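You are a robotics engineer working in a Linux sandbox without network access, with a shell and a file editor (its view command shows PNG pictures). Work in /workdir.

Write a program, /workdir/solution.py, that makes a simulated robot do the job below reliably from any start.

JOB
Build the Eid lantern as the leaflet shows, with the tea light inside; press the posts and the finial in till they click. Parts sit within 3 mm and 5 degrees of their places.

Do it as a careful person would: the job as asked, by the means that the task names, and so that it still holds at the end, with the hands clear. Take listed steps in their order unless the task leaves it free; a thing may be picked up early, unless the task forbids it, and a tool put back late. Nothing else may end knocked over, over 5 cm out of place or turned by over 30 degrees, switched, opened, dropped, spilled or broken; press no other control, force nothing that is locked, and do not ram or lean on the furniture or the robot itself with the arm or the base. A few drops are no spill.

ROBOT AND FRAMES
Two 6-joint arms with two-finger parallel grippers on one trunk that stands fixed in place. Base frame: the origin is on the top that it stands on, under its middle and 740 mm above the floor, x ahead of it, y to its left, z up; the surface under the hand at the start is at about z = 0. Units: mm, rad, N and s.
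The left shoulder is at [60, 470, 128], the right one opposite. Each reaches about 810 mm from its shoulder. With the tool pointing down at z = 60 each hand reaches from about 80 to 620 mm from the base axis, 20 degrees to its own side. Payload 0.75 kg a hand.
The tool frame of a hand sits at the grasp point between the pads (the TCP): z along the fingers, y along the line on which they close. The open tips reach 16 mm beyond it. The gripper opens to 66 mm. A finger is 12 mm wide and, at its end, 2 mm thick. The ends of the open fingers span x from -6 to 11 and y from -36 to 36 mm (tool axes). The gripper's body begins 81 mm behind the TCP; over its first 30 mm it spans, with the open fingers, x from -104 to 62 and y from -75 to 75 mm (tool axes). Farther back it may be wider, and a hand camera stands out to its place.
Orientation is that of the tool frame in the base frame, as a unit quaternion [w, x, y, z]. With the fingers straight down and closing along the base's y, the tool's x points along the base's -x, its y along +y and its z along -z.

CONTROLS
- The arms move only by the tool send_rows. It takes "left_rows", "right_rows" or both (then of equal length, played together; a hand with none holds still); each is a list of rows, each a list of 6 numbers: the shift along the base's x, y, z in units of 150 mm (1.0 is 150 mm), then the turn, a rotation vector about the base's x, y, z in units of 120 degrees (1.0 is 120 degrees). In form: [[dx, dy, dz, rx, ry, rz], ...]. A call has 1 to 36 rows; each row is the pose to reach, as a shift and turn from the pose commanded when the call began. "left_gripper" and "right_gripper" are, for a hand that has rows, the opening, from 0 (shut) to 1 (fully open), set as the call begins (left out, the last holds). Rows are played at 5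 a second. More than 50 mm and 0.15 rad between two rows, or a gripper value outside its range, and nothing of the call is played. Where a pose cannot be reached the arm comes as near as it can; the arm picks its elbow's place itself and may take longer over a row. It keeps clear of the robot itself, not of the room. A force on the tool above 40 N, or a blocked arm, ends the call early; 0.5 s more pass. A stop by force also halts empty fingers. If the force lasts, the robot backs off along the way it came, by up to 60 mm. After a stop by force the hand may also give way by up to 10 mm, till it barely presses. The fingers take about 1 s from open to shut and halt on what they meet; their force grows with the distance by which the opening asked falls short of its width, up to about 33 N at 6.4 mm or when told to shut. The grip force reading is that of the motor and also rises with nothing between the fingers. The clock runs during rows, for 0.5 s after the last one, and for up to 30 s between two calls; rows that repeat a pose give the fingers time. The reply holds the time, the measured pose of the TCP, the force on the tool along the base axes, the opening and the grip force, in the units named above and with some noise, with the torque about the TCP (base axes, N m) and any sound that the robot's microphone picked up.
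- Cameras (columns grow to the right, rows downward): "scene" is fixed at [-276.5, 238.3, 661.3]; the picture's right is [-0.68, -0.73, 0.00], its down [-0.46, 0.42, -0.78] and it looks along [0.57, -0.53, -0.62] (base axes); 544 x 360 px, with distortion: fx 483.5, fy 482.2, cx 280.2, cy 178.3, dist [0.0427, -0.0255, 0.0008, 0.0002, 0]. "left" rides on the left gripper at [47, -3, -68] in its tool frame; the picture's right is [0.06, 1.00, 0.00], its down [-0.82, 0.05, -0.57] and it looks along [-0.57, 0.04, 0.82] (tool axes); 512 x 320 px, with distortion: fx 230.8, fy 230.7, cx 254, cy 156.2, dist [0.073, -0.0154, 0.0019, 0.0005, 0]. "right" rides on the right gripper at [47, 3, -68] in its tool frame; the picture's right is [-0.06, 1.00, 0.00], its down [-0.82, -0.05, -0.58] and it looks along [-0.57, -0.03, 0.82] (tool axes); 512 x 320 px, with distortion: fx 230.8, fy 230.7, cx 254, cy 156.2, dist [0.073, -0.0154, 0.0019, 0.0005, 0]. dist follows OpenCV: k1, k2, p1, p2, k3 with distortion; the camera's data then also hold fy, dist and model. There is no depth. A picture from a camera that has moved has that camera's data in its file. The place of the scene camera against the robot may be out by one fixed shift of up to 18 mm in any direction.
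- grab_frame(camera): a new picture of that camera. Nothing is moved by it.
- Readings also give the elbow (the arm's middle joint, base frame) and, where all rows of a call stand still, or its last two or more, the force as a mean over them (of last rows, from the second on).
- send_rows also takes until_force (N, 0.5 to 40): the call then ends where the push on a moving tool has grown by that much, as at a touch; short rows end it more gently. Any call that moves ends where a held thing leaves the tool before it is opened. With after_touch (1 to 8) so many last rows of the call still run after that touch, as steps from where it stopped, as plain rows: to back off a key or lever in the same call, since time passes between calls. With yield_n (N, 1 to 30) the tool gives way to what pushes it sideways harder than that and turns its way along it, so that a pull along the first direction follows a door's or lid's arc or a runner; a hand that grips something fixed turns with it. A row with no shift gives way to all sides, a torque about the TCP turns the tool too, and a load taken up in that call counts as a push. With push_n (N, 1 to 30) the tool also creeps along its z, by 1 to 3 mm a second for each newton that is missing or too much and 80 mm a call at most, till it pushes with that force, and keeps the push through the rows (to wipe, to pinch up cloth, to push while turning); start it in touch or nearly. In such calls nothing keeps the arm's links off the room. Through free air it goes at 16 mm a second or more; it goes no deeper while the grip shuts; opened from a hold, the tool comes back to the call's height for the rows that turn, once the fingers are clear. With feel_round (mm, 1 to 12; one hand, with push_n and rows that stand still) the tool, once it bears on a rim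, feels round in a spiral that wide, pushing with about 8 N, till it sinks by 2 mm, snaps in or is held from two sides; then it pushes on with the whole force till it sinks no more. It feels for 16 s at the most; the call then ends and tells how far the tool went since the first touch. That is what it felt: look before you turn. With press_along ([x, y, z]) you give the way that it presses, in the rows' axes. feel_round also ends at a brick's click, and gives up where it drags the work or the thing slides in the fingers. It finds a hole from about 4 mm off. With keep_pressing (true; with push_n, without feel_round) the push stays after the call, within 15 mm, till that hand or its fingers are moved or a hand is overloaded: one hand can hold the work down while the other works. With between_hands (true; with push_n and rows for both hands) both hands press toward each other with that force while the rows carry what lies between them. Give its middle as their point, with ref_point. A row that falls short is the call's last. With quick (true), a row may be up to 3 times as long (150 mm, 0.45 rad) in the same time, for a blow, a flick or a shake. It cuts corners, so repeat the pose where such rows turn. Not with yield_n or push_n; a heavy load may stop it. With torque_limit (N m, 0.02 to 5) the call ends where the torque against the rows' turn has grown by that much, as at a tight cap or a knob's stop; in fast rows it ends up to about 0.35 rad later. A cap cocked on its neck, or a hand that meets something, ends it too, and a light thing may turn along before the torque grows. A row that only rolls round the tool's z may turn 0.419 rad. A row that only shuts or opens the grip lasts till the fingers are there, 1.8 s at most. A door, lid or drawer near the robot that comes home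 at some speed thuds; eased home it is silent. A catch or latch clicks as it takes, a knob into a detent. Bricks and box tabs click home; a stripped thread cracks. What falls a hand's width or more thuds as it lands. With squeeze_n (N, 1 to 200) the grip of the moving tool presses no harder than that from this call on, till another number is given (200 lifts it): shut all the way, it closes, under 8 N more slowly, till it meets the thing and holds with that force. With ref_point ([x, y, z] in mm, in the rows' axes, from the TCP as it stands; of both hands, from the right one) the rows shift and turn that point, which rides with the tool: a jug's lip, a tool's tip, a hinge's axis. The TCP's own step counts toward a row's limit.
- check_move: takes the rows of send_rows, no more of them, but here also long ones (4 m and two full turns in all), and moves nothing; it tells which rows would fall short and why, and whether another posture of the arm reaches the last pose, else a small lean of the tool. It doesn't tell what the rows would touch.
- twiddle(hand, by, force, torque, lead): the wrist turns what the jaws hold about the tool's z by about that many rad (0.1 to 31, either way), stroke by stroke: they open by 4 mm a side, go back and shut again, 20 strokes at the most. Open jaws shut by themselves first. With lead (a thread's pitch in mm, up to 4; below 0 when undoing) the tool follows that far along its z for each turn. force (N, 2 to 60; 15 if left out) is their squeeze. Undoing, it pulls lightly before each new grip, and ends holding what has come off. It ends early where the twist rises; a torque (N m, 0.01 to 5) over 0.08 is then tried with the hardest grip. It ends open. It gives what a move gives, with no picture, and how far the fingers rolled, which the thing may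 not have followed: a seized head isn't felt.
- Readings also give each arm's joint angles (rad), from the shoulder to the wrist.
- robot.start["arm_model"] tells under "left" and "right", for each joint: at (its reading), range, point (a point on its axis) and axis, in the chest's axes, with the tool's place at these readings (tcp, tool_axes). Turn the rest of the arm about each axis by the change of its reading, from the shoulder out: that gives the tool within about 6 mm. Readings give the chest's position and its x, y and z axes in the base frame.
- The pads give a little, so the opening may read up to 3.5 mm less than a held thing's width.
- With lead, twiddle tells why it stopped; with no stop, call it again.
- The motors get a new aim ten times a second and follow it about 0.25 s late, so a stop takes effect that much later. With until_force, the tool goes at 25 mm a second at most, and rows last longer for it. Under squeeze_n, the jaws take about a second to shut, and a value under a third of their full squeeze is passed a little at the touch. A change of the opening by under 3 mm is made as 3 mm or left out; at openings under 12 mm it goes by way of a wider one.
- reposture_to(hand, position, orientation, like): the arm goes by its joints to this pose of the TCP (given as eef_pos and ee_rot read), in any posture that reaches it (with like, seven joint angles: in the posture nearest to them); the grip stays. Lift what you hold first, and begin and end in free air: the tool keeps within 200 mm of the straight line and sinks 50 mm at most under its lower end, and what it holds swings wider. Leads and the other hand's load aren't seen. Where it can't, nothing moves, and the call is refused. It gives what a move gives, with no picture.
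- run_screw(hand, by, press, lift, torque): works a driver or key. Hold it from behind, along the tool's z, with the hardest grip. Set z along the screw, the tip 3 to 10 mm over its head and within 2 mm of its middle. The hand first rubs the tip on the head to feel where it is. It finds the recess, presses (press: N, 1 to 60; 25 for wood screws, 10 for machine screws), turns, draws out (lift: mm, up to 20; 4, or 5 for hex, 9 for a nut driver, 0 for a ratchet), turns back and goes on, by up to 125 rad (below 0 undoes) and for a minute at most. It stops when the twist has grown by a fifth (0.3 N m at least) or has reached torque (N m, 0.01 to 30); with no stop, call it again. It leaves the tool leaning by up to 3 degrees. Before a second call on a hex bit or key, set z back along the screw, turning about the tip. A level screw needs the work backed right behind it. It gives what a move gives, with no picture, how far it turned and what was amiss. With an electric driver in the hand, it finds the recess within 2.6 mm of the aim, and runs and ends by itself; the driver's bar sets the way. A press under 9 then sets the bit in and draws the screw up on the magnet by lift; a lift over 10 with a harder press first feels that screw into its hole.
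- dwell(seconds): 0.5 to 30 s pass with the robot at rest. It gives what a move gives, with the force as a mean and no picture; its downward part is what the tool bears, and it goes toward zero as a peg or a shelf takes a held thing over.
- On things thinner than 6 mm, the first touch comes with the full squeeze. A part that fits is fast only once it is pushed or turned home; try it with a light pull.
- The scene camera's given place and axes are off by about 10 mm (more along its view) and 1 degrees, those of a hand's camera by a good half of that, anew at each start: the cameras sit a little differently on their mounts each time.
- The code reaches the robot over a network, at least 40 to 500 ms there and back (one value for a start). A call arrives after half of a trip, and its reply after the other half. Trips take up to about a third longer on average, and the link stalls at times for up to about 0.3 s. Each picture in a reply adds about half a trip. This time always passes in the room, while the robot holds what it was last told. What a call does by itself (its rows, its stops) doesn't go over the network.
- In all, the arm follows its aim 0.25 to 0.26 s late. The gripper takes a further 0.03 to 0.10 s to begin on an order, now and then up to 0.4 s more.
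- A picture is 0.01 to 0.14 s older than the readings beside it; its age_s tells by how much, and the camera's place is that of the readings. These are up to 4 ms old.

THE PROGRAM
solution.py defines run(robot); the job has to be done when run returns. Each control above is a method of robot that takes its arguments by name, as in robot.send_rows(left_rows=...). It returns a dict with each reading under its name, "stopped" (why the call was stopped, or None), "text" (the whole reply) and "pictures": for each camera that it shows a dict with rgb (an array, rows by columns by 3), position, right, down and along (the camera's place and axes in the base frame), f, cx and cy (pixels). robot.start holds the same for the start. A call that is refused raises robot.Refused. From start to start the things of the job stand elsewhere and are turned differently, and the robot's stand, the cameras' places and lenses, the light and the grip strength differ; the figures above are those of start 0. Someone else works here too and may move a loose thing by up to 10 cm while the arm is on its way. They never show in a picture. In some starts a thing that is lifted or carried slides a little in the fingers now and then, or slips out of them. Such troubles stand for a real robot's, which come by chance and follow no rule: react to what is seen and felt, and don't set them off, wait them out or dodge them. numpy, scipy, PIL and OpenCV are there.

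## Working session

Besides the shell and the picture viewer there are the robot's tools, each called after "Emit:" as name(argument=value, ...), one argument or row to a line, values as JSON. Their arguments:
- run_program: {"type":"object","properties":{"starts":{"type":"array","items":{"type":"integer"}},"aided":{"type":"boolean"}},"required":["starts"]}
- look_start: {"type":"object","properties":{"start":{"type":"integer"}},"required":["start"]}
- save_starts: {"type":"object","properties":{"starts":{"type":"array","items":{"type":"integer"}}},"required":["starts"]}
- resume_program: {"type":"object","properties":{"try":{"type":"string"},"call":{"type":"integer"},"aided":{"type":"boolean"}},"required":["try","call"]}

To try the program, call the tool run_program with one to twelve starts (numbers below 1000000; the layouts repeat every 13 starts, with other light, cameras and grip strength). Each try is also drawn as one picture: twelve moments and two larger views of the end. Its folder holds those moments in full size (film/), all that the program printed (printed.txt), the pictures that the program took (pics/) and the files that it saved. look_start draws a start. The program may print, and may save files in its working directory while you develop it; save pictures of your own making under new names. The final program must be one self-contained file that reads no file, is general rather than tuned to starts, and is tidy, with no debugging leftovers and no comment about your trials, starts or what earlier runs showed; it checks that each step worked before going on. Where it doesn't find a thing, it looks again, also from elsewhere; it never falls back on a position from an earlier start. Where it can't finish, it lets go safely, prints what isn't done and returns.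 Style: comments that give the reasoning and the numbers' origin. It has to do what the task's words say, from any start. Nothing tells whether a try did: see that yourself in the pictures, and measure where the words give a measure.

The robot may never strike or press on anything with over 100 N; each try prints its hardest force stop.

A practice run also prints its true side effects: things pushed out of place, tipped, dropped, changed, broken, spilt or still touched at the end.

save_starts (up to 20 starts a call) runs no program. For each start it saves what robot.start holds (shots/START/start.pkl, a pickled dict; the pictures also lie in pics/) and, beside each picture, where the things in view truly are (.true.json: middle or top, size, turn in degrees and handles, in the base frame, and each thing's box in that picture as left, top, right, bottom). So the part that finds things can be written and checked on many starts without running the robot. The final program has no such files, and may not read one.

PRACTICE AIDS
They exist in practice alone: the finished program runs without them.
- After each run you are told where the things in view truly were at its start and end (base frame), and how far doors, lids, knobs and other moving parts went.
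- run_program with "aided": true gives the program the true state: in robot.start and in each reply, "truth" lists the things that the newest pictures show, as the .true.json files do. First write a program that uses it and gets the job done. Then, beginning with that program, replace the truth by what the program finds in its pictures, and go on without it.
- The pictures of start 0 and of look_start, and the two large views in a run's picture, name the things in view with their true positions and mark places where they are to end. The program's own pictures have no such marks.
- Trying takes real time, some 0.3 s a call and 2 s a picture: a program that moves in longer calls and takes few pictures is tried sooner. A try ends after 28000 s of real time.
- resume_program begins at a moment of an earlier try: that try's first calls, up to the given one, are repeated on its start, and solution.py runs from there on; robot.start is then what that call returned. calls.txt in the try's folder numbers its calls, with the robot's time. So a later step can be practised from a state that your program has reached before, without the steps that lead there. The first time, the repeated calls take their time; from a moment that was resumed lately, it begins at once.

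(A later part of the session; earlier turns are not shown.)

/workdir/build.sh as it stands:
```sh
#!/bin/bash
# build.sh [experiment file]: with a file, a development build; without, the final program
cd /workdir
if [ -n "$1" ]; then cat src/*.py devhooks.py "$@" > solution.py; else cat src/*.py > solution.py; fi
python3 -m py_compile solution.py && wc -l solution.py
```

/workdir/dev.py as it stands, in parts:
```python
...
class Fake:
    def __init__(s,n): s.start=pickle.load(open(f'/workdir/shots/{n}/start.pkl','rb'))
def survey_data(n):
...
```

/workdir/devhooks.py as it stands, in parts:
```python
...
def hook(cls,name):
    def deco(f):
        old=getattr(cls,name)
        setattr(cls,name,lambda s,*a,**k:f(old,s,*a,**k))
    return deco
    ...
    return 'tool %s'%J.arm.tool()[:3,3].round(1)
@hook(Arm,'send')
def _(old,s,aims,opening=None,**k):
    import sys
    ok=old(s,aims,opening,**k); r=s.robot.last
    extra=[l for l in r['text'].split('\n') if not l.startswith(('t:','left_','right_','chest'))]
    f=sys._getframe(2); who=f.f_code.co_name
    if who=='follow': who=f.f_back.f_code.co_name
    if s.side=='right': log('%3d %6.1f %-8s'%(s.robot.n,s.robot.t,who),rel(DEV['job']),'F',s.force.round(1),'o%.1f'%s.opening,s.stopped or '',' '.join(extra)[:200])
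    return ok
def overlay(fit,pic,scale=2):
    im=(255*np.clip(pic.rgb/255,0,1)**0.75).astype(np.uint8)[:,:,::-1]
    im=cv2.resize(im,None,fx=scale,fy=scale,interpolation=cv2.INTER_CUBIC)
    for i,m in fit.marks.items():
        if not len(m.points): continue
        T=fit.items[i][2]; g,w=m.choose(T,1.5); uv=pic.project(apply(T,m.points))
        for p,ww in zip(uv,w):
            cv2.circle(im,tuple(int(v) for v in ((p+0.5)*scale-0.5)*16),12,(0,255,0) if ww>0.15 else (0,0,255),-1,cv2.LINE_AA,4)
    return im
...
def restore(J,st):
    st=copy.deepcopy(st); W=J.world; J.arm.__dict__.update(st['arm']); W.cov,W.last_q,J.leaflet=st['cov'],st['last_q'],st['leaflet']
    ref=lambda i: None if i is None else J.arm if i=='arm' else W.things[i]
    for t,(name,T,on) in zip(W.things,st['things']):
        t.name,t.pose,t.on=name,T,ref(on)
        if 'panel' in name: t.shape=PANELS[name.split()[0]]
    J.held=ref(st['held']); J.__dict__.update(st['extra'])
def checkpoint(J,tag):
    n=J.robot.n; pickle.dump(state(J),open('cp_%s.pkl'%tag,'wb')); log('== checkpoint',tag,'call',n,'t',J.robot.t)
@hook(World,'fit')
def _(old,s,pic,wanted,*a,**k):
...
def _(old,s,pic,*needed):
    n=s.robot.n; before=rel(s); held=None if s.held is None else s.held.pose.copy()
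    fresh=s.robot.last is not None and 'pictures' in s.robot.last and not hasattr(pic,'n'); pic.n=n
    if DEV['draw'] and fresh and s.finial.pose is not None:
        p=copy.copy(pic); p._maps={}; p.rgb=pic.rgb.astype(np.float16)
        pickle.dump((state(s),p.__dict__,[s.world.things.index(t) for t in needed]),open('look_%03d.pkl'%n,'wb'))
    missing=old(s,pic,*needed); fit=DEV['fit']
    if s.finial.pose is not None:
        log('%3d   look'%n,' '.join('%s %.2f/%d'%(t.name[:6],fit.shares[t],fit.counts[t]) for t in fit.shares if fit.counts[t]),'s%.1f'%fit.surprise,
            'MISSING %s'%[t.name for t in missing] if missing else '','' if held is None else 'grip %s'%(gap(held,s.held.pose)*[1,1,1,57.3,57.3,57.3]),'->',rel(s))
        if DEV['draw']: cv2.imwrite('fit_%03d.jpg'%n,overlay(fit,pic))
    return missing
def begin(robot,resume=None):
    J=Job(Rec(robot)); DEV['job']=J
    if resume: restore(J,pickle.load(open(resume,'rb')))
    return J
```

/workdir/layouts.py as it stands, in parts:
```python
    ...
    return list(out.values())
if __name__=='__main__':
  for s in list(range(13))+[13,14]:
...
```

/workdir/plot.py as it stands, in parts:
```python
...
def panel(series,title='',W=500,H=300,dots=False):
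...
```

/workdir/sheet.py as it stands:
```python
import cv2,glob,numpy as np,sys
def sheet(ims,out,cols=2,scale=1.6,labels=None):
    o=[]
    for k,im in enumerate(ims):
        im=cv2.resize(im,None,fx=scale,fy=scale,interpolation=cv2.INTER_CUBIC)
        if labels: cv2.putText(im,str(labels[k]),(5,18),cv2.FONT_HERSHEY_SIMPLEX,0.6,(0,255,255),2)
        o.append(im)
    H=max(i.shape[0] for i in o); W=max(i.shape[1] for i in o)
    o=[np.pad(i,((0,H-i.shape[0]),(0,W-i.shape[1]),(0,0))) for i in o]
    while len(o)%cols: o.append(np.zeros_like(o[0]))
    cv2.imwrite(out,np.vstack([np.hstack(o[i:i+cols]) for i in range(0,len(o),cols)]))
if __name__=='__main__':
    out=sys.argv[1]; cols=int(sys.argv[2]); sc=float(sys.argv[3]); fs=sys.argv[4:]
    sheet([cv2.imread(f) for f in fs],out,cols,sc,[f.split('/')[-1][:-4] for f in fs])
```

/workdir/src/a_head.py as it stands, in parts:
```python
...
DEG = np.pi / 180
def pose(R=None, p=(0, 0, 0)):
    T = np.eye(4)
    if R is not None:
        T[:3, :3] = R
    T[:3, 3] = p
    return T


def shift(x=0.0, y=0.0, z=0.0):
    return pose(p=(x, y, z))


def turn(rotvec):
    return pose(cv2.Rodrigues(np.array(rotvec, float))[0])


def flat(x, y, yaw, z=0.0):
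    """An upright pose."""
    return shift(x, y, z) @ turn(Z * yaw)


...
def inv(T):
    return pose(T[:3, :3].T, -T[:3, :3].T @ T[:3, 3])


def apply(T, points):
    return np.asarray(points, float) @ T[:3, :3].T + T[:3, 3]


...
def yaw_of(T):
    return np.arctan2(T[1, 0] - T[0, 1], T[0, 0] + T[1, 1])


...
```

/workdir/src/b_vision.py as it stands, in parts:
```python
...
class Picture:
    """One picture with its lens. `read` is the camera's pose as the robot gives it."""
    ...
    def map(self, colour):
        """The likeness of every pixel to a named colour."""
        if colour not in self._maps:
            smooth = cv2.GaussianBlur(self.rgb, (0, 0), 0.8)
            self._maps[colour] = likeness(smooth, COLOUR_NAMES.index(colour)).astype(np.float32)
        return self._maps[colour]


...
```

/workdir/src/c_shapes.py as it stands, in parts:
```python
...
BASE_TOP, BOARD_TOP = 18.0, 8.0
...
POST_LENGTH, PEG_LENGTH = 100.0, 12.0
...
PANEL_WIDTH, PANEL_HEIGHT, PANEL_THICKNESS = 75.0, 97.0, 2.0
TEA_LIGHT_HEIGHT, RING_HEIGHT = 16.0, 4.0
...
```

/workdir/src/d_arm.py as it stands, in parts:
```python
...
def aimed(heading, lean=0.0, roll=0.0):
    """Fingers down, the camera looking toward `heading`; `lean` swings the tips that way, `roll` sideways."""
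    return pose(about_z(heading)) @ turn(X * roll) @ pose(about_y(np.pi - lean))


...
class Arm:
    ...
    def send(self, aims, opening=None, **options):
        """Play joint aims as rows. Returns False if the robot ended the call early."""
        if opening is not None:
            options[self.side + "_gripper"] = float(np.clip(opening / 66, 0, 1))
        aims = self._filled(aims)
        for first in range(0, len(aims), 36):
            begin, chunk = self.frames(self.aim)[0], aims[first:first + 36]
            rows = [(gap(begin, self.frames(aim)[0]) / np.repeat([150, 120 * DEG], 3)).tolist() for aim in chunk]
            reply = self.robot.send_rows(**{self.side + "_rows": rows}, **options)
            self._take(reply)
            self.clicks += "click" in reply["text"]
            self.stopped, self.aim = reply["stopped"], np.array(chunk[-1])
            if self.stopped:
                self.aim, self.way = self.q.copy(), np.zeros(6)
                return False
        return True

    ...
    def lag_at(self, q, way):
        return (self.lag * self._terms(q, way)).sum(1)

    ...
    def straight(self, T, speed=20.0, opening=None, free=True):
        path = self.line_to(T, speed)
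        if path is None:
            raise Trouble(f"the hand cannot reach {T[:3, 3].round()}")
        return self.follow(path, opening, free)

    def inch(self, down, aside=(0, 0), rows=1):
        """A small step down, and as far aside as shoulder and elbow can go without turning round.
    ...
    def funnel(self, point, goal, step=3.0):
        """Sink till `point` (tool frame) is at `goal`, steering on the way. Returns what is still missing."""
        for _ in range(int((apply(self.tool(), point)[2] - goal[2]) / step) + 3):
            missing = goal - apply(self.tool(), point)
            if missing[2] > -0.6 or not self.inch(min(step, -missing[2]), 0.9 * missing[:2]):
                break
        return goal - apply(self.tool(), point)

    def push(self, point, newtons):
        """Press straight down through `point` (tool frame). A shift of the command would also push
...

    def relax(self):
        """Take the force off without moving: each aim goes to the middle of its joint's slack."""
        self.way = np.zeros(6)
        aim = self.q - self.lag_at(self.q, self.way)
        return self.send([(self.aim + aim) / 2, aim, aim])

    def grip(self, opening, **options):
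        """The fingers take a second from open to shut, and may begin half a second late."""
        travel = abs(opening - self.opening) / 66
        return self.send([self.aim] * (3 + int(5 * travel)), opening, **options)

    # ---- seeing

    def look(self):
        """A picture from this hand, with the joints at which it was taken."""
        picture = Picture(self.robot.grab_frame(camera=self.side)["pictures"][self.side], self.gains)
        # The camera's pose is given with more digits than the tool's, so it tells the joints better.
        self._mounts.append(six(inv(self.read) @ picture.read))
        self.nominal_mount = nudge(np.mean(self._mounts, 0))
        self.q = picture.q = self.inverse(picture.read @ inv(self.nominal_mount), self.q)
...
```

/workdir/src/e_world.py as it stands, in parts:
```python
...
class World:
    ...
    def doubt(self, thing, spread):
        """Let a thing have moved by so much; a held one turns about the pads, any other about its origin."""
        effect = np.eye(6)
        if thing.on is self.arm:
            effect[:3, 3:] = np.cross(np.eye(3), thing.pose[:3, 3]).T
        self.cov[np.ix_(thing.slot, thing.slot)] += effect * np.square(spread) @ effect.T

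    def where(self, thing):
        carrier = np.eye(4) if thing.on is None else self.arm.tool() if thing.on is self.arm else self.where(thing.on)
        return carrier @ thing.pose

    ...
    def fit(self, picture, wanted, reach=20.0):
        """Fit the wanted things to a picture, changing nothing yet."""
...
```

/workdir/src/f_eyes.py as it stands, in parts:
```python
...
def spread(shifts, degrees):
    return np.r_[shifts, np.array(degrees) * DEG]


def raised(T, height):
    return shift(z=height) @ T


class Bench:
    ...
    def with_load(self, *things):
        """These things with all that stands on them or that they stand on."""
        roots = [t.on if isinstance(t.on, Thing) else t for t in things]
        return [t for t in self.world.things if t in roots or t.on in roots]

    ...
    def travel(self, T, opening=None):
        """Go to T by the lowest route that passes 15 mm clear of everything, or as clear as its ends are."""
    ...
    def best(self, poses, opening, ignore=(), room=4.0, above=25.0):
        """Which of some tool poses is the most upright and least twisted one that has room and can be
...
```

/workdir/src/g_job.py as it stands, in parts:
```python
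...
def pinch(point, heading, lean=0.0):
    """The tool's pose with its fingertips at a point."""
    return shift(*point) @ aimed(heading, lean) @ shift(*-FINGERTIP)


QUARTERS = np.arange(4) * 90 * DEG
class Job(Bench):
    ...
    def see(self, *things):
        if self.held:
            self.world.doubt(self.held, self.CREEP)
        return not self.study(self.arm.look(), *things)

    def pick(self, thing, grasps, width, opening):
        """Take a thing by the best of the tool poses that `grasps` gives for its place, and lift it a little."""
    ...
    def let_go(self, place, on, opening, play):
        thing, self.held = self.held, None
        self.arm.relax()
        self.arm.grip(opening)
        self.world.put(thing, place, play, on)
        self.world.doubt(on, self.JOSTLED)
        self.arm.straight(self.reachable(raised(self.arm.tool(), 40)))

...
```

Emit:
run_program(
  starts=[0],
  aided=true,
)

```text
start 0: the program ran to its end; ended at 181 s after 108 calls; force stops 0; side effects: none; picture: runs/014_start0/film.png
truly, at the start (base frame, mm): lantern base middle [360.0, -145.0, 11.0], turned -20.0 degrees; green lantern panel middle [330.0, 8.0, 57.0], turned -94.0 degrees; purple lantern panel middle [296.0, 11.0, 57.0], turned -94.0 degrees; purple lantern panel middle [228.0, 16.0, 57.0], turned -94.0 degrees; green lantern panel middle [262.0, 14.0, 57.0], turned -94.0 degrees; battery tea light middle [132.0, -168.0, 18.0], turned -154.0 degrees; lantern roof middle [304.0, -445.0, 37.0], turned -145.0 degrees; lantern post middle [125.0, 53.0, 65.0], turned -94.0 degrees; lantern post middle [121.0, -3.0, 65.0], turned -94.0 degrees; lantern post middle [180.0, 48.0, 65.0], turned -94.0 degrees; lantern post middle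 [176.0, -8.0, 65.0], turned -94.0 degrees; crescent finial middle [378.0, -266.0, 9.0], turned 87.0 degrees; lantern parts rack middle [218.0, 17.0, 11.0], turned -94.0 degrees; green t-shirt middle [254.0, 258.0, 23.0], its own corners (two of the hem, then the upper outer ends) [[165.0, 238.0, 2.0], [235.0, 179.0, 15.0], [309.0, 170.0, 11.0], [219.0, 359.0, 1.0]], the middle of its top edge [361.0, 225.0, 14.0], 24% lying open; lantern parts board middle [282.0, -347.0, 10.0], turned -95.0 degrees; lantern leaflet middle [569.0, -170.0, 133.0], turned -90.0 degrees
truly, at the end (base frame, mm): lantern base middle [357.0, -147.0, 11.0], turned -20.0 degrees; green lantern panel middle [328.0, 7.0, 56.0], turned -94.0 degrees; purple lantern panel middle [295.0, 9.0, 57.0], turned -94.0 degrees; purple lantern panel middle [227.0, 14.0, 56.0], turned -94.0 degrees; green lantern panel middle [261.0, 12.0, 57.0], turned -94.0 degrees; battery tea light middle [132.0, -168.0, 18.0], turned -154.0 degrees; lantern roof middle [304.0, -445.0, 37.0], turned -145.0 degrees; lantern post middle [382.0, -201.0, 62.0], turned -110.0 degrees; lantern post middle [303.0, -172.0, 62.0], turned -111.0 degrees; lantern post middle [411.0, -122.0, 62.0], turned -110.0 degrees; lantern post middle [332.0, -93.0, 62.0], turned -110.0 degrees; crescent finial middle [378.0, -266.0, 9.0], turned 87.0 degrees; lantern leaflet middle [569.0, -170.0, 133.0], turned -90.0 degrees; lantern parts board middle [282.0, -347.0, 10.0], turned -95.0 degrees; green t-shirt middle [254.0, 258.0, 23.0], its own corners (two of the hem, then the upper outer ends) [[165.0, 238.0, 2.0], [235.0, 179.0, 15.0], [309.0, 170.0, 11.0], [219.0, 359.0, 1.0]], the middle of its top edge [361.0, 225.0, 14.0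], 24% lying open; lantern parts rack middle [217.0, 15.0, 11.0], turned -94.0 degrees
```

```bash
cd /workdir; cut -c1-220 runs/014_start0/log.txt | head -70
```

```text
  2    5.7 survey   tool [ 299.2 -399.3  285.9] F [0.2 0.8 1.3] o66.0  right joints allow a turn about the tool's z of: [2.793, -3.142]
  5    9.8 survey   tool [ 149.9 -221.2  281.9] F [2.2 1.8 0.4] o66.0  right joints allow a turn about the tool's z of: [1.92, -4.014]
  7   12.3 survey   tool [ 270.2 -220.1  279.3] F [-1.5 -0.8 -1.7] o66.0  right joints allow a turn about the tool's z of: [2.269, -3.84]
  9   14.8 survey   tool [ 381.  -220.   268.1] F [-2.6 -2.1 -2.5] o66.0  right joints allow a turn about the tool's z of: [2.269, -3.665]
 11   18.2 survey   tool [289.9 -98.5 259.2] F [-1.  -3.8 -0.4] o66.0  right joints allow a turn about the tool's z of: [2.967, -2.967]
 12   look finial 0.75/75 s2.3   -> tool [282.4 -94.9 258.9]
 12   look finial 0.75/69 s1.3   -> tool [282.4 -95.  258.9]
== checkpoint survey call 12 t 18.2
 13   32.4 travel   tool [168.9   1.7 165.6] F [0.4 1.7 0.3] o36.0  right joints allow a turn about the tool's z of: [3.142, -2.793]
 14   look rack 0.83/281 post 0.94/103 post 0.85/95 post 0.95/124 post 0.96/27 purple 0.98/54 green  1.00/77 purple 0.99/107 green  0.81/123 s3.1   -> tool [168.7   1.4 166.2]
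 15   35.0 straight tool [168.2   2.6 136. ] F [0.3 1.  1.6] o36.0  right joints allow a turn about the tool's z of: [3.142, -2.793]
 16   look rack 0.92/281 post 0.89/114 post 0.81/99 post 0.96/166 post 0.87/15 purple 1.00/58 green  1.00/89 purple 1.00/122 green  0.61/44 s2.4   -> tool [168.4   2.6 135.6]
 17   37.2 straight tool [166.3   3.1 115.3] F [0.5 1.3 1. ] o36.0  right joints allow a turn about the tool's z of: [3.142, -2.793]
 18   39.6 grip     tool [166.1   3.3 114.8] F [ 0.2 -0.2  2.9] o15.1  right joints allow a turn about the tool's z of: [3.142, -2.793]
 19   41.0 straight held [ 64.57 223.25  39.87] [-0.37 -0.39 15.39] F [-0.2  0.2 -1.8] o15.1  right joints allow a turn about the tool's z of: [3.142, -2.793]
 20   46.0 travel   held [43.05 39.65 56.28] [ 0.18  0.29 -0.26] F [ 0.4 -0.4  1.1] o15.1  right joints allow a turn about the tool's z of: [3.316, -2.793]
 21   look base 0.96/178 post 0.95/170 s2.7  grip [ 0.74 -1.3  -0.32  0.91  0.42 -0.02] -> held [42.43 38.7  56.  ] [ 1.1  -0.12 -0.21]
 22   48.0 straight held [43.48 44.43 40.12] [-0.25 -0.01  0.27] F [-0.5  0.   0.6] o15.1  right joints allow a turn about the tool's z of: [3.316, -2.618]
 23   look base 0.89/178 post 0.94/169 s2.5  grip [ 0.03 -0.03 -0.03  0.02  0.01  0.04] -> held [43.18 44.42 39.57] [-0.26  0.08  0.23]
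 24   49.7 inch     held [41.85 41.82 36.3 ] [-0.25  0.01  0.11] F [0.3 0.7 0.5] o15.1  right joints allow a turn about the tool's z of: [3.316, -2.618]
 25   50.9 inch     held [41.69 41.64 33.6 ] [-0.24  0.01  0.08] F [0.  1.7 0.3] o15.1  right joints allow a turn about the tool's z of: [3.316, -2.618]
 26   52.1 inch     held [42.49 41.63 30.7 ] [-0.26  0.16  0.05] F [0.2 0.  1.1] o15.1  right joints allow a turn about the tool's z of: [3.316, -2.618]
 27   53.3 inch     held [41.23 41.92 26.71] [-0.3  -0.09  0.02] F [-0.7  1.1  3.4] o15.1  right joints allow a turn about the tool's z of: [3.316, -2.618]
 28   54.5 inch     held [41.29 41.93 25.22] [-0.39 -0.03  0.01] F [-0.1 -0.8  1.8] o15.1  right joints allow a turn about the tool's z of: [3.316, -2.618]
 29   55.7 inch     held [41.75 42.08 24.02] [-0.39 -0.03 -0.  ] F [-0.1  0.4  1.6] o15.1  right joints allow a turn about the tool's z of: [3.316, -2.793]
 30   57.3 push     held [40.34 42.27 19.24] [-0.39 -0.45 -0.03] F [1.6 1.6 6.1] o15.1  right joints allow a turn about the tool's z of: [3.316, -2.618]
 31   59.0 push     held [40.34 42.75 17.77] [-0.55 -0.47 -0.04] F [ 1.5  2.5 17.4] o15.1  right joints allow a turn about the tool's z of: [3.316, -2.618] heard: snap
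 32   60.6 push     held [40.67 42.91 17.67] [-0.58 -0.31 -0.05] F [ 1.6 -0.1 26.4] o15.1  right joints allow a turn about the tool's z of: [3.316, -2.618]
 33   62.2 push     held [40.63 43.01 17.16] [-0.58 -0.32 -0.12] F [ 1.7  1.8 30.9] o15.1  right joints allow a turn about the tool's z of: [3.316, -2.618]
 34   63.6 relax    tool [328.8 -79.1 110.6] F [-1.2 -0.6 -1.9] o15.1  right joints allow a turn about the tool's z of: [3.316, -2.618]
 35   65.6 grip     tool [328.6 -78.7 110.8] F [-0.4 -0.2 -0.4] o36.2  right joints allow a turn about the tool's z of: [3.316, -2.618]
 36   67.0 straight tool [327.9 -78.5 148.6] F [-0.6  1.  -1.1] o36.2  right joints allow a turn about the tool's z of: [3.316, -2.618]
 37   69.5 travel   tool [169.8  58.  171.8] F [-1.  -5.7 -1.9] o36.2  right joints allow a turn about the tool's z of: [3.142, -2.793]
 38   look rack 0.95/140 post 0.88/84 post 0.94/115 purple 0.97/94 green  0.99/102 purple 0.99/104 green  0.97/32 s3.4   -> tool [170.3  58.  172.7]
 39   71.9 straight tool [168.5  57.2 135.1] F [0.8 6.1 0.7] o36.2  right joints allow a turn about the tool's z of: [3.142, -2.793]
 40   look rack 1.00/161 post 0.93/117 post 0.97/159 purple 0.98/126 green  0.98/126 purple 1.00/33 s2.3   -> tool [168.6  57.  135. ]
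 41   74.2 straight tool [170.5  58.8 112.1] F [-0.2  1.   0.8] o36.2  right joints allow a turn about the tool's z of: [3.142, -2.793]
 42   76.9 grip     tool [171.1  58.  107.4] F [-0.   1.2  1.4] o15.1  right joints allow a turn about the tool's z of: [3.142, -2.793]
 43   78.3 straight held [118.24 235.09  39.54] [-0.16 -0.49 15.41] F [-1.6 -4.6 -1.9] o15.1  right joints allow a turn about the tool's z of: [3.142, -2.793]
 44   83.7 travel   held [ 43.   -42.06  55.34] [ 0.02  0.17 -0.03] F [ 3.6  3.6 -0.5] o15.1  right joints allow a turn about the tool's z of: [3.491, -2.618]
 45   look base 0.94/122 post 0.97/188 post 0.93/149 s3.0  grip [ 0.52  0.61 -0.21 -0.44  0.43  0.07] -> held [ 42.97 -41.95  54.7 ] [-0.41 -0.17 -0.22]
 46   86.0 straight held [ 42.99 -42.24  39.85] [ 0.09 -0.19 -0.07] F [ 4.   4.1 -0.4] o15.1  right joints allow a turn about the tool's z of: [3.491, -2.618]
 47   look base 0.98/122 post 0.96/224 post 0.95/149 s1.1  grip [ 0.1   0.03 -0.03 -0.01  0.04  0.  ] -> held [ 42.84 -42.22  39.84] [ 0.07 -0.1  -0.08]
 48   87.7 inch     held [ 42.42 -41.9   37.35] [ 0.1  -0.22 -0.1 ] F [2.3 3.1 0.4] o15.1  right joints allow a turn about the tool's z of: [3.491, -2.618]
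 49   89.0 inch     held [ 42.97 -42.14  35.74] [ 0.14  0.04 -0.03] F [3.  1.9 0.1] o15.1  right joints allow a turn about the tool's z of: [3.491, -2.618]
 50   90.2 inch     held [ 42.54 -41.56  31.43] [ 0.14  0.03 -0.08] F [ 2.9  3.6 -0.3] o15.1  right joints allow a turn about the tool's z of: [3.491, -2.618]
 51   91.4 inch     held [ 41.52 -41.3   27.7 ] [ 0.24 -0.04  0.04] F [ 2.9  3.1 -0.4] o15.1  right joints allow a turn about the tool's z of: [3.491, -2.618]
 52   92.6 inch     held [ 42.29 -41.52  27.81] [0.22 0.12 0.04] F [1.5 2.4 0.6] o15.1  right joints allow a turn about the tool's z of: [3.491, -2.618]
 53   93.8 inch     held [ 41.83 -42.01  26.6 ] [0.22 0.13 0.03] F [2.  1.4 3.3] o15.1  right joints allow a turn about the tool's z of: [3.491, -2.618]
 54   95.0 inch     held [ 41.97 -42.12  26.49] [0.29 0.22 0.02] F [-0.2  1.3  6.4] o15.1  right joints allow a turn about the tool's z of: [3.491, -2.618]
 55   96.3 inch     held [ 42.5  -42.34  26.45] [ 0.46  0.65 -0.1 ] F [0.9 1.5 6.7] o15.1  right joints allow a turn about the tool's z of: [3.491, -2.618]
 56   97.9 push     held [ 40.2  -41.08  18.73] [ 0.03 -0.16 -0.04] F [1.4 1.4 6. ] o15.1  right joints allow a turn about the tool's z of: [3.491, -2.618]
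 57   99.5 push     held [ 40.72 -41.5   17.63] [ 0.    0.   -0.05] F [ 2.6  0.7 17.6] o15.1  right joints allow a turn about the tool's z of: [3.491, -2.618] heard: snap
 58  101.1 push     held [ 41.11 -41.54  17.43] [-0.02  0.16 -0.06] F [ 3.   1.5 29.1] o15.1  right joints allow a turn about the tool's z of: [3.491, -2.618]
 59  102.7 push     held [ 41.49 -41.75  17.12] [ 0.04  0.25 -0.23] F [ 2.1  0.9 31.1] o15.1  right joints allow a turn about the tool's z of: [3.491, -2.618]
 60  104.3 relax    tool [ 407.6 -107.   103.5] F [ 0.8  0.8 -0.9] o15.1  right joints allow a turn about the tool's z of: [3.491, -2.618]
 61  106.1 grip     tool [ 408.  -106.5  103.5] F [1.9 1.7 0.7] o36.0  right joints allow a turn about the tool's z of: [3.491, -2.618]
 62  108.1 straight tool [ 407.4 -106.6  143.1] F [ 0.1  0.3 -1.5] o36.0  right joints allow a turn about the tool's z of: [3.491, -2.618]
 63  111.3 travel   tool [109.    4.4 173. ] F [0.8 3.5 0.7] o36.0  right joints allow a turn about the tool's z of: [2.967, -2.967]
 64   look rack 0.92/319 post 0.95/93 post 0.86/110 purple 1.00/107 green  0.99/134 purple 0.93/86 green  0.75/12 s4.6   -> tool [108.9   4.1 174.6]
 65  114.3 straight tool [110.1   5.4 132.6] F [-1.   0.5  1.7] o36.0  right joints allow a turn about the tool's z of: [2.967, -2.967]
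 66   look rack 0.97/292 post 0.85/117 post 0.84/119 purple 0.98/120 green  0.92/61 purple 0.92/12 s2.4   -> tool [110.5   5.  132.3]
 67  116.1 straight tool [110.3   5.7 112.4] F [0.6 0.5 1.5] o36.0  right joints allow a turn about the tool's z of: [2.967, -2.967]
 68  118.3 grip     tool [110.6   5.1 110.7] F [-0.2 -0.2  3.1] o15.1  right joints allow a turn about the tool's z of: [2.967, -2.967]
 69  120.3 straight held [ 50.68 274.    41.5 ] [ 0.    0.05 15.74] F [ 0.   0.1 -1.9] o15.1  right joints allow a turn about the tool's z of: [2.967, -2.967]
 70  123.3 travel   held [-42.05  42.04  54.79] [ 0.18 -0.17  0.06] F [ 2.   3.5 -0.4] o15.1  right joints allow a turn about the tool's z of: [3.316, -2.618]
 71   look base 0.89/123 post 0.83/70 post 0.78/9 post 0.95/174 s1.9  grip [ 0.86 -0.73 -0.48  0.59  0.51  0.08] -> held [-42.51  40.4   54.81] [ 0.71 -0.67  0.33]
 72  125.4 straight held [-41.46  42.71  39.09] [0.1  0.07 0.13] F [1.4 0.1 1.7] o15.1  right joints allow a turn about the tool's z of: [3.316, -2.618]
 73   look base 0.90/125 post 0.82/96 post 0.00/1 post 0.92/174 s1.6  grip [ 0.01  0.01 -0.02 -0.01  0.01  0.02] -> held [-41.57  42.37  38.78] [0.21 0.1  0.  ]
 74  127.2 inch     held [-42.11  42.42  35.52] [0.12 0.05 0.01] F [0.2 0.1 0.1] o15.1  right joints allow a turn about the tool's z of: [3.316, -2.618]
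```

```bash
cd /workdir; sed -i "s/if not l.startswith(('t:','left_','right_','chest'))/if not l.startswith(('t:','left_','right_','chest','right joints'))/" devhooks.py; python3 sheet.py tmp/s.png 2 0.75 runs/014_start0/fit_0{14,16,23,73}.jpg; grep -c . runs/014_start0/log.txt; grep -E "checkpoint|snap" runs/014_start0/log.txt | cut -c1-100
```

```text
105
== checkpoint survey call 12 t 18.2
 31   59.0 push     held [40.34 42.75 17.77] [-0.55 -0.47 -0.04] F [ 1.5  2.5 17.4] o15.1  right joi
 57   99.5 push     held [ 40.72 -41.5   17.63] [ 0.    0.   -0.05] F [ 2.6  0.7 17.6] o15.1  right 
 80  135.3 push     held [-43.92  43.25  17.77] [-0.26 -0.37 -0.14] F [ 0.7  1.6 17.6] o15.1  right 
103  171.8 push     held [-43.84 -41.02  17.73] [-0.34 -0.84  0.03] F [ 1.2  0.  18.2] o15.1  right 
== checkpoint posts call 108 t 180.5
```

View /workdir/tmp/s.png

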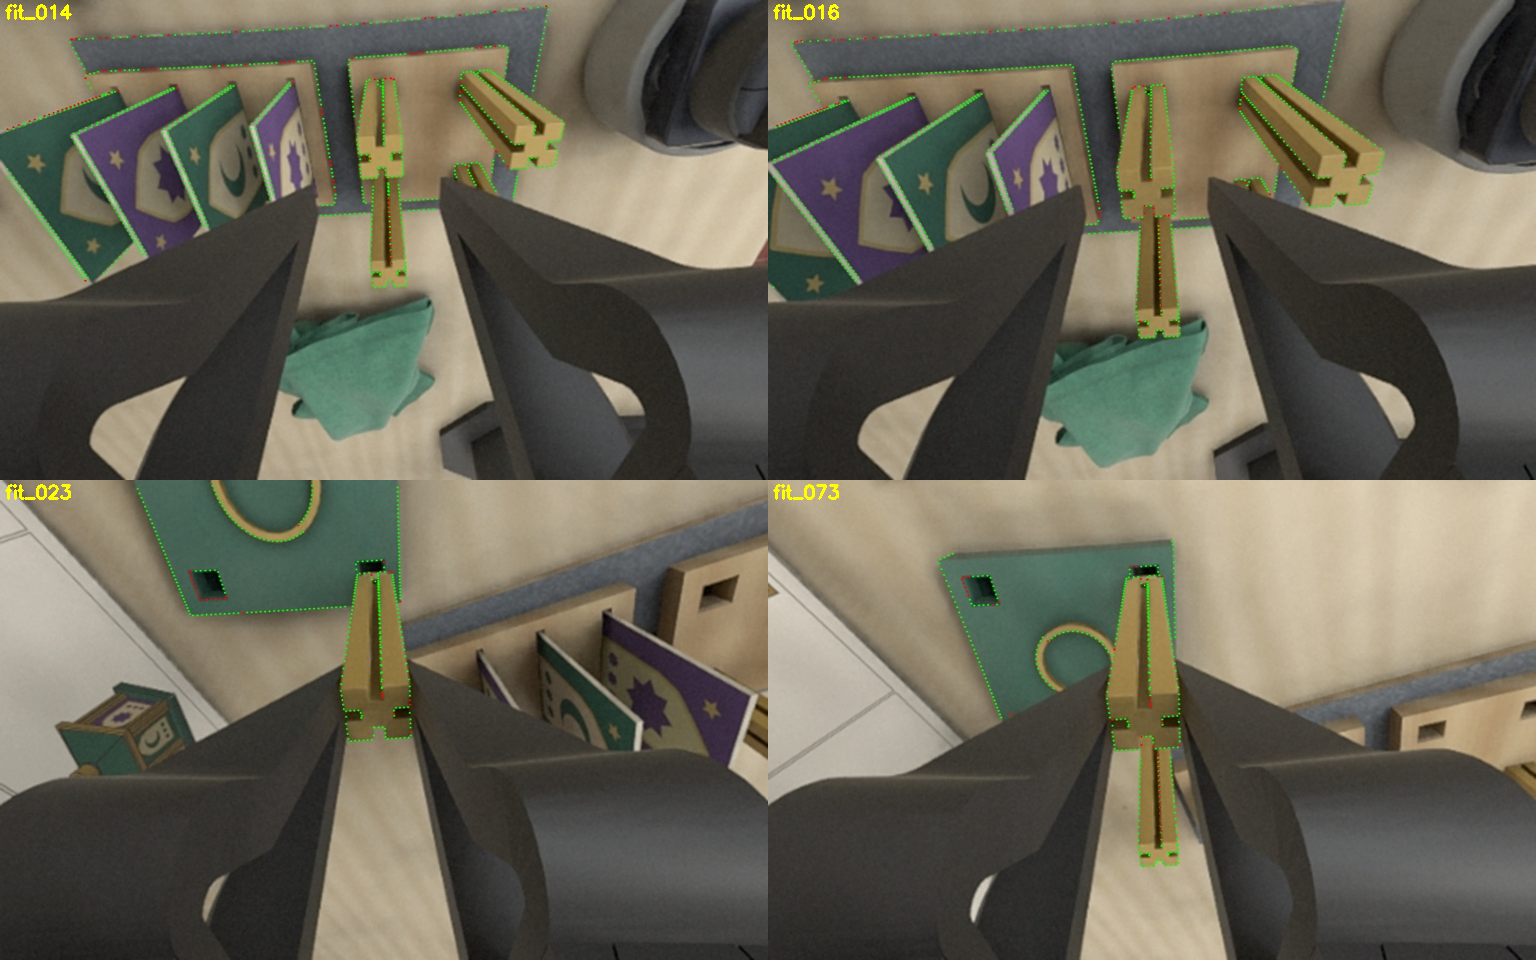

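```bash
cd /workdir; python3 - <<'EOF'
s=open('src/d_arm.py').read()
s=s.replace('''self.clicks += "click" in reply["text"]''','''self.clicks += "snap" in reply["text"] or "click" in reply["text"]''')
old=s[s.index("    def relax(self):"):s.index("    # ---- seeing")]
s=s.replace(old,'''    def relax(self, rows=3, opening=None):
        """Take the force off without moving: each aim goes to the middle of its joint's slack."""
        self.way = np.zeros(6)
        return self.send([self.q - self.lag_at(self.q, self.way)] * rows, opening)

    def grip(self, opening):
        """The fingers take a second from open to shut, and may begin half a second late."""
        return self.relax(3 + int(5 * abs(opening - self.opening) / 66), opening)

''')
open('src/d_arm.py','w').write(s)
s=open('src/g_job.py').read()
s+='''
    def set_tea_light(self):
        arm, world, light = self.arm, self.world, self.tea_light

        def grasps(T):
            return [pinch(T[:3, 3] + (TEA_LIGHT_HEIGHT - 6) * Z, heading) @ shift(x=1.5)
                    for heading in np.arange(0, 360, 15) * DEG]
        self.pick(light, grasps, 38, 62)
        # It is round, so it is counted as turned the way that the hand holds it.
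        light.pose = light.pose @ turn(Z * -yaw_of(inv(aimed(0)[::1].T) @ light.pose))

        def places():
            return [world.where(self.base) @ flat(0, 0, a, BASE_TOP) @ inv(light.pose) for a in QUARTERS]
        k = self.best(places(), 44, self.posts, above=40)
        self.travel(raised(places()[k], 30))
        world.doubt(self.base, self.JOSTLED)
        self.see(self.base, light)
        arm.straight(raised(places()[k], 14), 10)
        self.see(self.base, light)
        foot = light.pose[:3, 3]
        goal = apply(world.where(self.base), (0, 0, BASE_TOP))
        arm.funnel(foot, goal, 2)
        arm.push(foot, 4)
        self.see(self.base, light)
        self.let_go(shift(z=BASE_TOP), self.base, 45, spread([0.5, 0.5, 0.1], [0.1, 0.1, 0.01]))
        self.see(self.base, light)

    def take_panel(self, panel):
        arm, world = self.arm, self.world

        def grasps(T):
            return [T @ turn(Z * a) @ pinch((-PANEL_WIDTH / 2 + 15, 0, PANEL_HEIGHT - 16), 0, lean * DEG)
                    for a in (0, np.pi) for lean in (0, 4, 8, 12, 16, 20)]
        self.pick(panel, grasps, 2, 20)
        if panel.pose[0, 0] > 0:
            panel.pose = panel.pose @ turn(Z * np.pi)

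    def set_panel(self, panel, side):
        arm, world = self.arm, self.world
        self.take_panel(panel)
        slot = turn(Z * side) @ shift(y=42, z=BASE_TOP)

        def places():
            return [world.where(self.base) @ slot @ turn(Z * a) @ inv(panel.pose) for a in (0, np.pi)]
        k = self.best([raised(T, 100) for T in places()], 20, above=25)
        self.travel(raised(places()[k], POST_LENGTH + 22))
        world.doubt(self.base, self.JOSTLED)
        self.see(self.base, panel)
        arm.straight(raised(places()[k], POST_LENGTH + 10), 10)
        self.see(self.base, panel)
        foot = panel.pose[:3, 3]
        goal = apply(world.where(self.base) @ slot, (0, 0, POST_LENGTH))
        arm.funnel(foot, goal + Z, 2)
        self.see(self.base, panel)
        arm.inch(2)
        arm.inch(2)
        arm.inch(2)
        self.see(self.base, panel)
'''
s=s.replace("light.pose @ turn(Z * -yaw_of(inv(aimed(0)[::1].T) @ light.pose))","light.pose @ turn(Z * -yaw_of(aimed(0) @ light.pose))")
s=s.replace('''        self.arm.relax()
        self.arm.grip(opening)''','''        self.arm.relax(2)
        self.arm.grip(opening)''')
open('src/g_job.py','w').write(s)
EOF
cat > x_tea.py <<'EOF'
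def run(robot):
    J=begin(robot,'/workdir/runs/014_start0/cp_posts.pkl')
    J.set_tea_light(); checkpoint(J,'tea')
    J.set_panel(J.panels[0],0)
EOF
./build.sh x_tea.py
```

```text
1440 solution.py
```

Emit:
resume_program(
  try="014_start0",
  call=108,
  aided=true,
)

```text
start 0: the program crashed; ended at 256 s after 42 calls; force stops 0; side effects: none; picture: runs/015_start0/film.png
truly, at the start (base frame, mm): lantern base middle [360.0, -145.0, 11.0], turned -20.0 degrees; green lantern panel middle [330.0, 8.0, 57.0], turned -94.0 degrees; purple lantern panel middle [296.0, 11.0, 57.0], turned -94.0 degrees; purple lantern panel middle [228.0, 16.0, 57.0], turned -94.0 degrees; green lantern panel middle [262.0, 14.0, 57.0], turned -94.0 degrees; battery tea light middle [132.0, -168.0, 18.0], turned -154.0 degrees; lantern roof middle [304.0, -445.0, 37.0], turned -145.0 degrees; lantern post middle [125.0, 53.0, 65.0], turned -94.0 degrees; lantern post middle [121.0, -3.0, 65.0], turned -94.0 degrees; lantern post middle [180.0, 48.0, 65.0], turned -94.0 degrees; lantern post middle [176.0, -8.0, 65.0], turned -94.0 degrees; crescent finial middle [378.0, -266.0, 9.0], turned 87.0 degrees; lantern parts rack middle [218.0, 17.0, 11.0], turned -94.0 degrees; green t-shirt middle [254.0, 258.0, 23.0], its own corners (two of the hem, then the upper outer ends) [[165.0, 238.0, 2.0], [235.0, 179.0, 15.0], [309.0, 170.0, 11.0], [219.0, 359.0, 1.0]], the middle of its top edge [361.0, 225.0, 14.0], 24% lying open; lantern parts board middle [282.0, -347.0, 10.0], turned -95.0 degrees; lantern leaflet middle [569.0, -170.0, 133.0], turned -90.0 degrees
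truly, at the end (base frame, mm): lantern base middle [357.0, -147.0, 11.0], turned -20.0 degrees; green lantern panel middle [328.0, 7.0, 56.0], turned -94.0 degrees; purple lantern panel middle [295.0, 9.0, 57.0], turned -94.0 degrees; purple lantern panel middle [227.0, 14.0, 56.0], turned -94.0 degrees; green lantern panel middle [261.0, 12.0, 57.0], turned -94.0 degrees; battery tea light middle [358.0, -147.0, 36.0], turned -159.0 degrees; lantern roof middle [304.0, -445.0, 37.0], turned -145.0 degrees; lantern post middle [382.0, -201.0, 62.0], turned -110.0 degrees; lantern post middle [303.0, -172.0, 62.0], turned -111.0 degrees; lantern post middle [411.0, -122.0, 62.0], turned -110.0 degrees; lantern post middle [332.0, -93.0, 62.0], turned -110.0 degrees; crescent finial middle [378.0, -266.0, 9.0], turned 87.0 degrees; lantern parts rack middle [217.0, 15.0, 11.0], turned -94.0 degrees; green t-shirt middle [254.0, 258.0, 23.0], its own corners (two of the hem, then the upper outer ends) [[165.0, 238.0, 2.0], [235.0, 179.0, 15.0], [309.0, 170.0, 11.0], [219.0, 359.0, 1.0]], the middle of its top edge [361.0, 225.0, 14.0], 24% lying open; lantern parts board middle [282.0, -347.0, 10.0], turned -95.0 degrees; lantern leaflet middle [569.0, -170.0, 133.0], turned -90.0 degrees
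Traceback (most recent call last):
  File "solution.py", line 1440, in run
    J.set_panel(J.panels[0],0)
    ~~~~~~~~~~~^^^^^^^^^^^^^^^
  File "solution.py", line 1336, in set_panel
    self.take_panel(panel)
    ~~~~~~~~~~~~~~~^^^^^^^
  File "solution.py", line 1330, in take_panel
    self.pick(panel, grasps, 2, 20)
    ~~~~~~~~~^^^^^^^^^^^^^^^^^^^^^^
  File "solution.py", line 1262, in pick
    raise Trouble(f"the {thing.name} could not be gripped")
<run_path>.Trouble: the purple panel could not be gripped
```

```bash
cd /workdir; cut -c1-220 runs/015_start0/log.txt | head -70
```

```text
  1  185.0 travel   tool [ 125.9 -158.6   82.7] F [0.8 0.9 1.4] o62.1  
  2   look tea li 0.93/115 s0.8   -> tool [ 126.1 -158.7   82.5]
  3  187.7 straight tool [ 127.  -159.    41.8] F [ 0.1 -0.5  0.1] o62.1  
  4   look tea li 0.90/136 s1.5   -> tool [ 127.  -158.7   41.9]
  5  189.6 straight tool [ 125.7 -159.8   22.5] F [ 0.2 -1.8  1.6] o62.1  
  6  191.8 relax    tool [ 124.6 -160.5   22.5] F [-0.1 -0.6  0.4] o35.5  
  7  193.2 straight held [-99.19 207.1   17.8 ] [-0.67  0.59 19.19] F [-0.3 -0.8 -2.5] o35.5  
  8  198.9 travel   held [-0.08 -0.59 45.92] [ 0.1   0.14 -0.05] F [-0.5 -0.7  0.6] o35.5  
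  9   look base 0.96/128 post 0.55/33 post 0.88/130 post 0.93/144 tea li 0.78/150 s1.3  grip [ 0.13  0.04 -0.9  -0.13  0.78 -0.03] -> held [ 0.27 -0.83 46.82] [0.16 0.83 0.15]
 10  201.2 straight held [ 0.37 -0.2  30.59] [ 0.15  0.22 -0.12] F [0.8 0.6 0.4] o35.5  
 11   look base 0.92/147 post 0.50/10 post 0.92/118 post 0.97/147 tea li 0.85/153 s3.7  grip [ 0.07  0.01 -0.18 -0.01 -0.17 -0.02] -> held [ 0.22  0.16 30.82] [ 0.14  0.01 -0.2 ]
 12  203.1 inch     held [-0.3   0.28 29.26] [ 0.19 -0.03 -0.24] F [-1.2 -0.6  0.8] o35.5  
 13  204.3 inch     held [-0.28  0.03 27.64] [ 0.09  0.04 -0.26] F [ 0.3 -0.5  1.2] o35.5  
 14  205.6 inch     held [ 0.23 -0.05 26.05] [ 0.11 -0.12 -0.27] F [-0.3  0.8  2.3] o35.5  
 15  206.8 inch     held [-0.2   0.19 23.74] [ 0.1  -0.11 -0.29] F [-0.3 -0.2  1.2] o35.5  
 16  208.0 inch     held [ 0.05 -0.01 21.86] [ 0.16 -0.02 -0.3 ] F [0.2 0.5 1.1] o35.5  
 17  209.2 inch     held [ 0.22  0.02 19.36] [ 0.15 -0.01 -0.32] F [0.7 0.7 0.8] o35.5  
 18  210.4 inch     held [ 0.12 -0.03 18.36] [ 0.15 -0.01 -0.33] F [0.5 0.2 4. ] o35.5  
 19  212.0 push     held [ 0.12 -0.04 18.06] [ 0.15 -0.01 -0.33] F [0.9 0.9 9. ] o35.5  
 20   look base 0.86/146 post 0.91/109 post 0.96/136 tea li 0.72/150 s1.9  grip [-0.04 -0.    0.09  0.01  0.02 -0.01] -> held [ 0.33 -0.21 17.98] [ 0.11 -0.07 -0.34]
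 21  214.0 relax    tool [ 351.7 -136.1   41.6] F [ 0.3 -0.5  3.1] o35.5  
 22  215.4 relax    tool [ 351.9 -136.    41.7] F [0.7 1.1 0.4] o45.6  
 23  216.8 straight tool [ 350.3 -137.9   81.9] F [-0.6  0.  -1.7] o45.6  
 24   look base 0.99/118 post 0.76/119 post 0.99/118 post 0.90/155 post 0.94/246 tea li 0.78/119 s1.8   -> tool [ 350.4 -137.6   81.8]
== checkpoint tea call 24 t 216.8
 25  220.9 travel   tool [214.5   3.  159.7] F [-1.1 -3.9 -2.4] o19.6  
 26   look rack 0.90/366 green  0.98/57 purple 0.97/91 green  0.88/121 s9.4 MISSING ['purple panel']  -> tool [215.2   2.8 161.9]
 27  224.1 travel   tool [198.2 -59.7 260.7] F [-0.7  0.3 -2.8] o66.0  
 29  230.3 travel   tool [217.1   1.1 160.1] F [ 0.4 -0.1  0. ] o20.2  
 30   look rack 0.86/368 green  0.98/54 purple 0.98/85 green  0.82/118 s4.1 MISSING ['purple panel']  -> tool [216.8   1.1 160.4]
 31  233.5 travel   tool [199.4 -58.2 260.9] F [ 0.1  0.5 -1.7] o65.8  
 33  240.2 travel   tool [217.5   2.3 160.4] F [0.9 0.  1.2] o20.2  
 34   look rack 0.88/368 purple 0.53/91 green  0.96/56 purple 0.97/89 green  0.84/123 s2.5   -> tool [217.4   2.6 159.5]
 35  242.4 straight tool [216.8   1.3 118.9] F [ 0.5 -0.1  1.7] o20.2  
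 36   look rack 0.87/391 green  0.97/59 purple 0.99/96 green  0.81/129 s6.3 MISSING ['purple panel']  -> tool [216.5   1.5 118.1]
 37  245.4 travel   tool [199.5 -60.6 259.7] F [-0.4  0.3 -1.2] o66.0  
 39  252.3 travel   tool [215.8   2.7 159.1] F [0.3 0.6 1. ] o20.1  
 40   look rack 0.87/364 green  0.98/57 purple 0.98/92 green  0.85/124 s3.1 MISSING ['purple panel']  -> tool [215.8   2.8 159.4]
 41  255.3 travel   tool [198.9 -59.3 259.2] F [-0.1  0.4 -1.5] o66.0  
```

```bash
cd /workdir; cat > relook.py <<'EOF'
from dev import *
import os
_c=os.getcwd(); os.chdir('/workdir/tmp'); exec(open('/workdir/devhooks.py').read().split("@hook(Arm,'send')")[0]); 
_h=open('/workdir/devhooks.py').read(); exec(_h[_h.index('def overlay'):_h.index("@hook(World,'fit')")]); os.chdir(_c)
def load(f):
    st,pd,need=pickle.load(open(f,'rb'))
    n=int(f.split('_start')[1].split('/')[0]); J=Job(Fake(n if os.path.exists(f'/workdir/shots/{n}') else n%13)); restore(J,st)
    p=Picture.__new__(Picture); p.__dict__=pd; p.rgb=p.rgb.astype(np.float32)
    return J,p,[J.world.things[i] for i in need]
if __name__=='__main__':
    ims=[]; x0,y0,x1,y1,sc=map(int,sys.argv[1].split(','))
    for f in sys.argv[2:]:
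        J,p,need=load(f); fit=J.world.fit(p,J.with_load(*need))
        print(f[-7:-4],' '.join('%s %.2f/%d'%(t.name[:6],fit.shares[t],fit.counts[t]) for t in fit.shares if fit.counts[t]),'s%.1f'%fit.surprise)
        ims.append(overlay(fit,p,sc)[y0*sc:y1*sc,x0*sc:x1*sc])
    sheet(ims,'/workdir/tmp/s.png',min(len(ims),max(1,1600//((x1-x0)*sc))),1)
EOF
python3 relook.py 200,0,300,260,4 runs/015_start0/look_0{26,30,34,36}.pkl
```

```text
026 rack 0.89/367 purple 0.24/107 green  0.98/58 purple 0.97/92 green  0.85/122 s7.8
030 rack 0.84/367 purple 0.20/106 green  0.98/54 purple 0.98/86 green  0.84/117 s4.0
034 rack 0.88/368 purple 0.53/91 green  0.96/56 purple 0.97/89 green  0.84/123 s2.5
036 rack 0.87/391 purple 0.12/138 green  0.97/59 purple 0.99/96 green  0.81/129 s6.4
```

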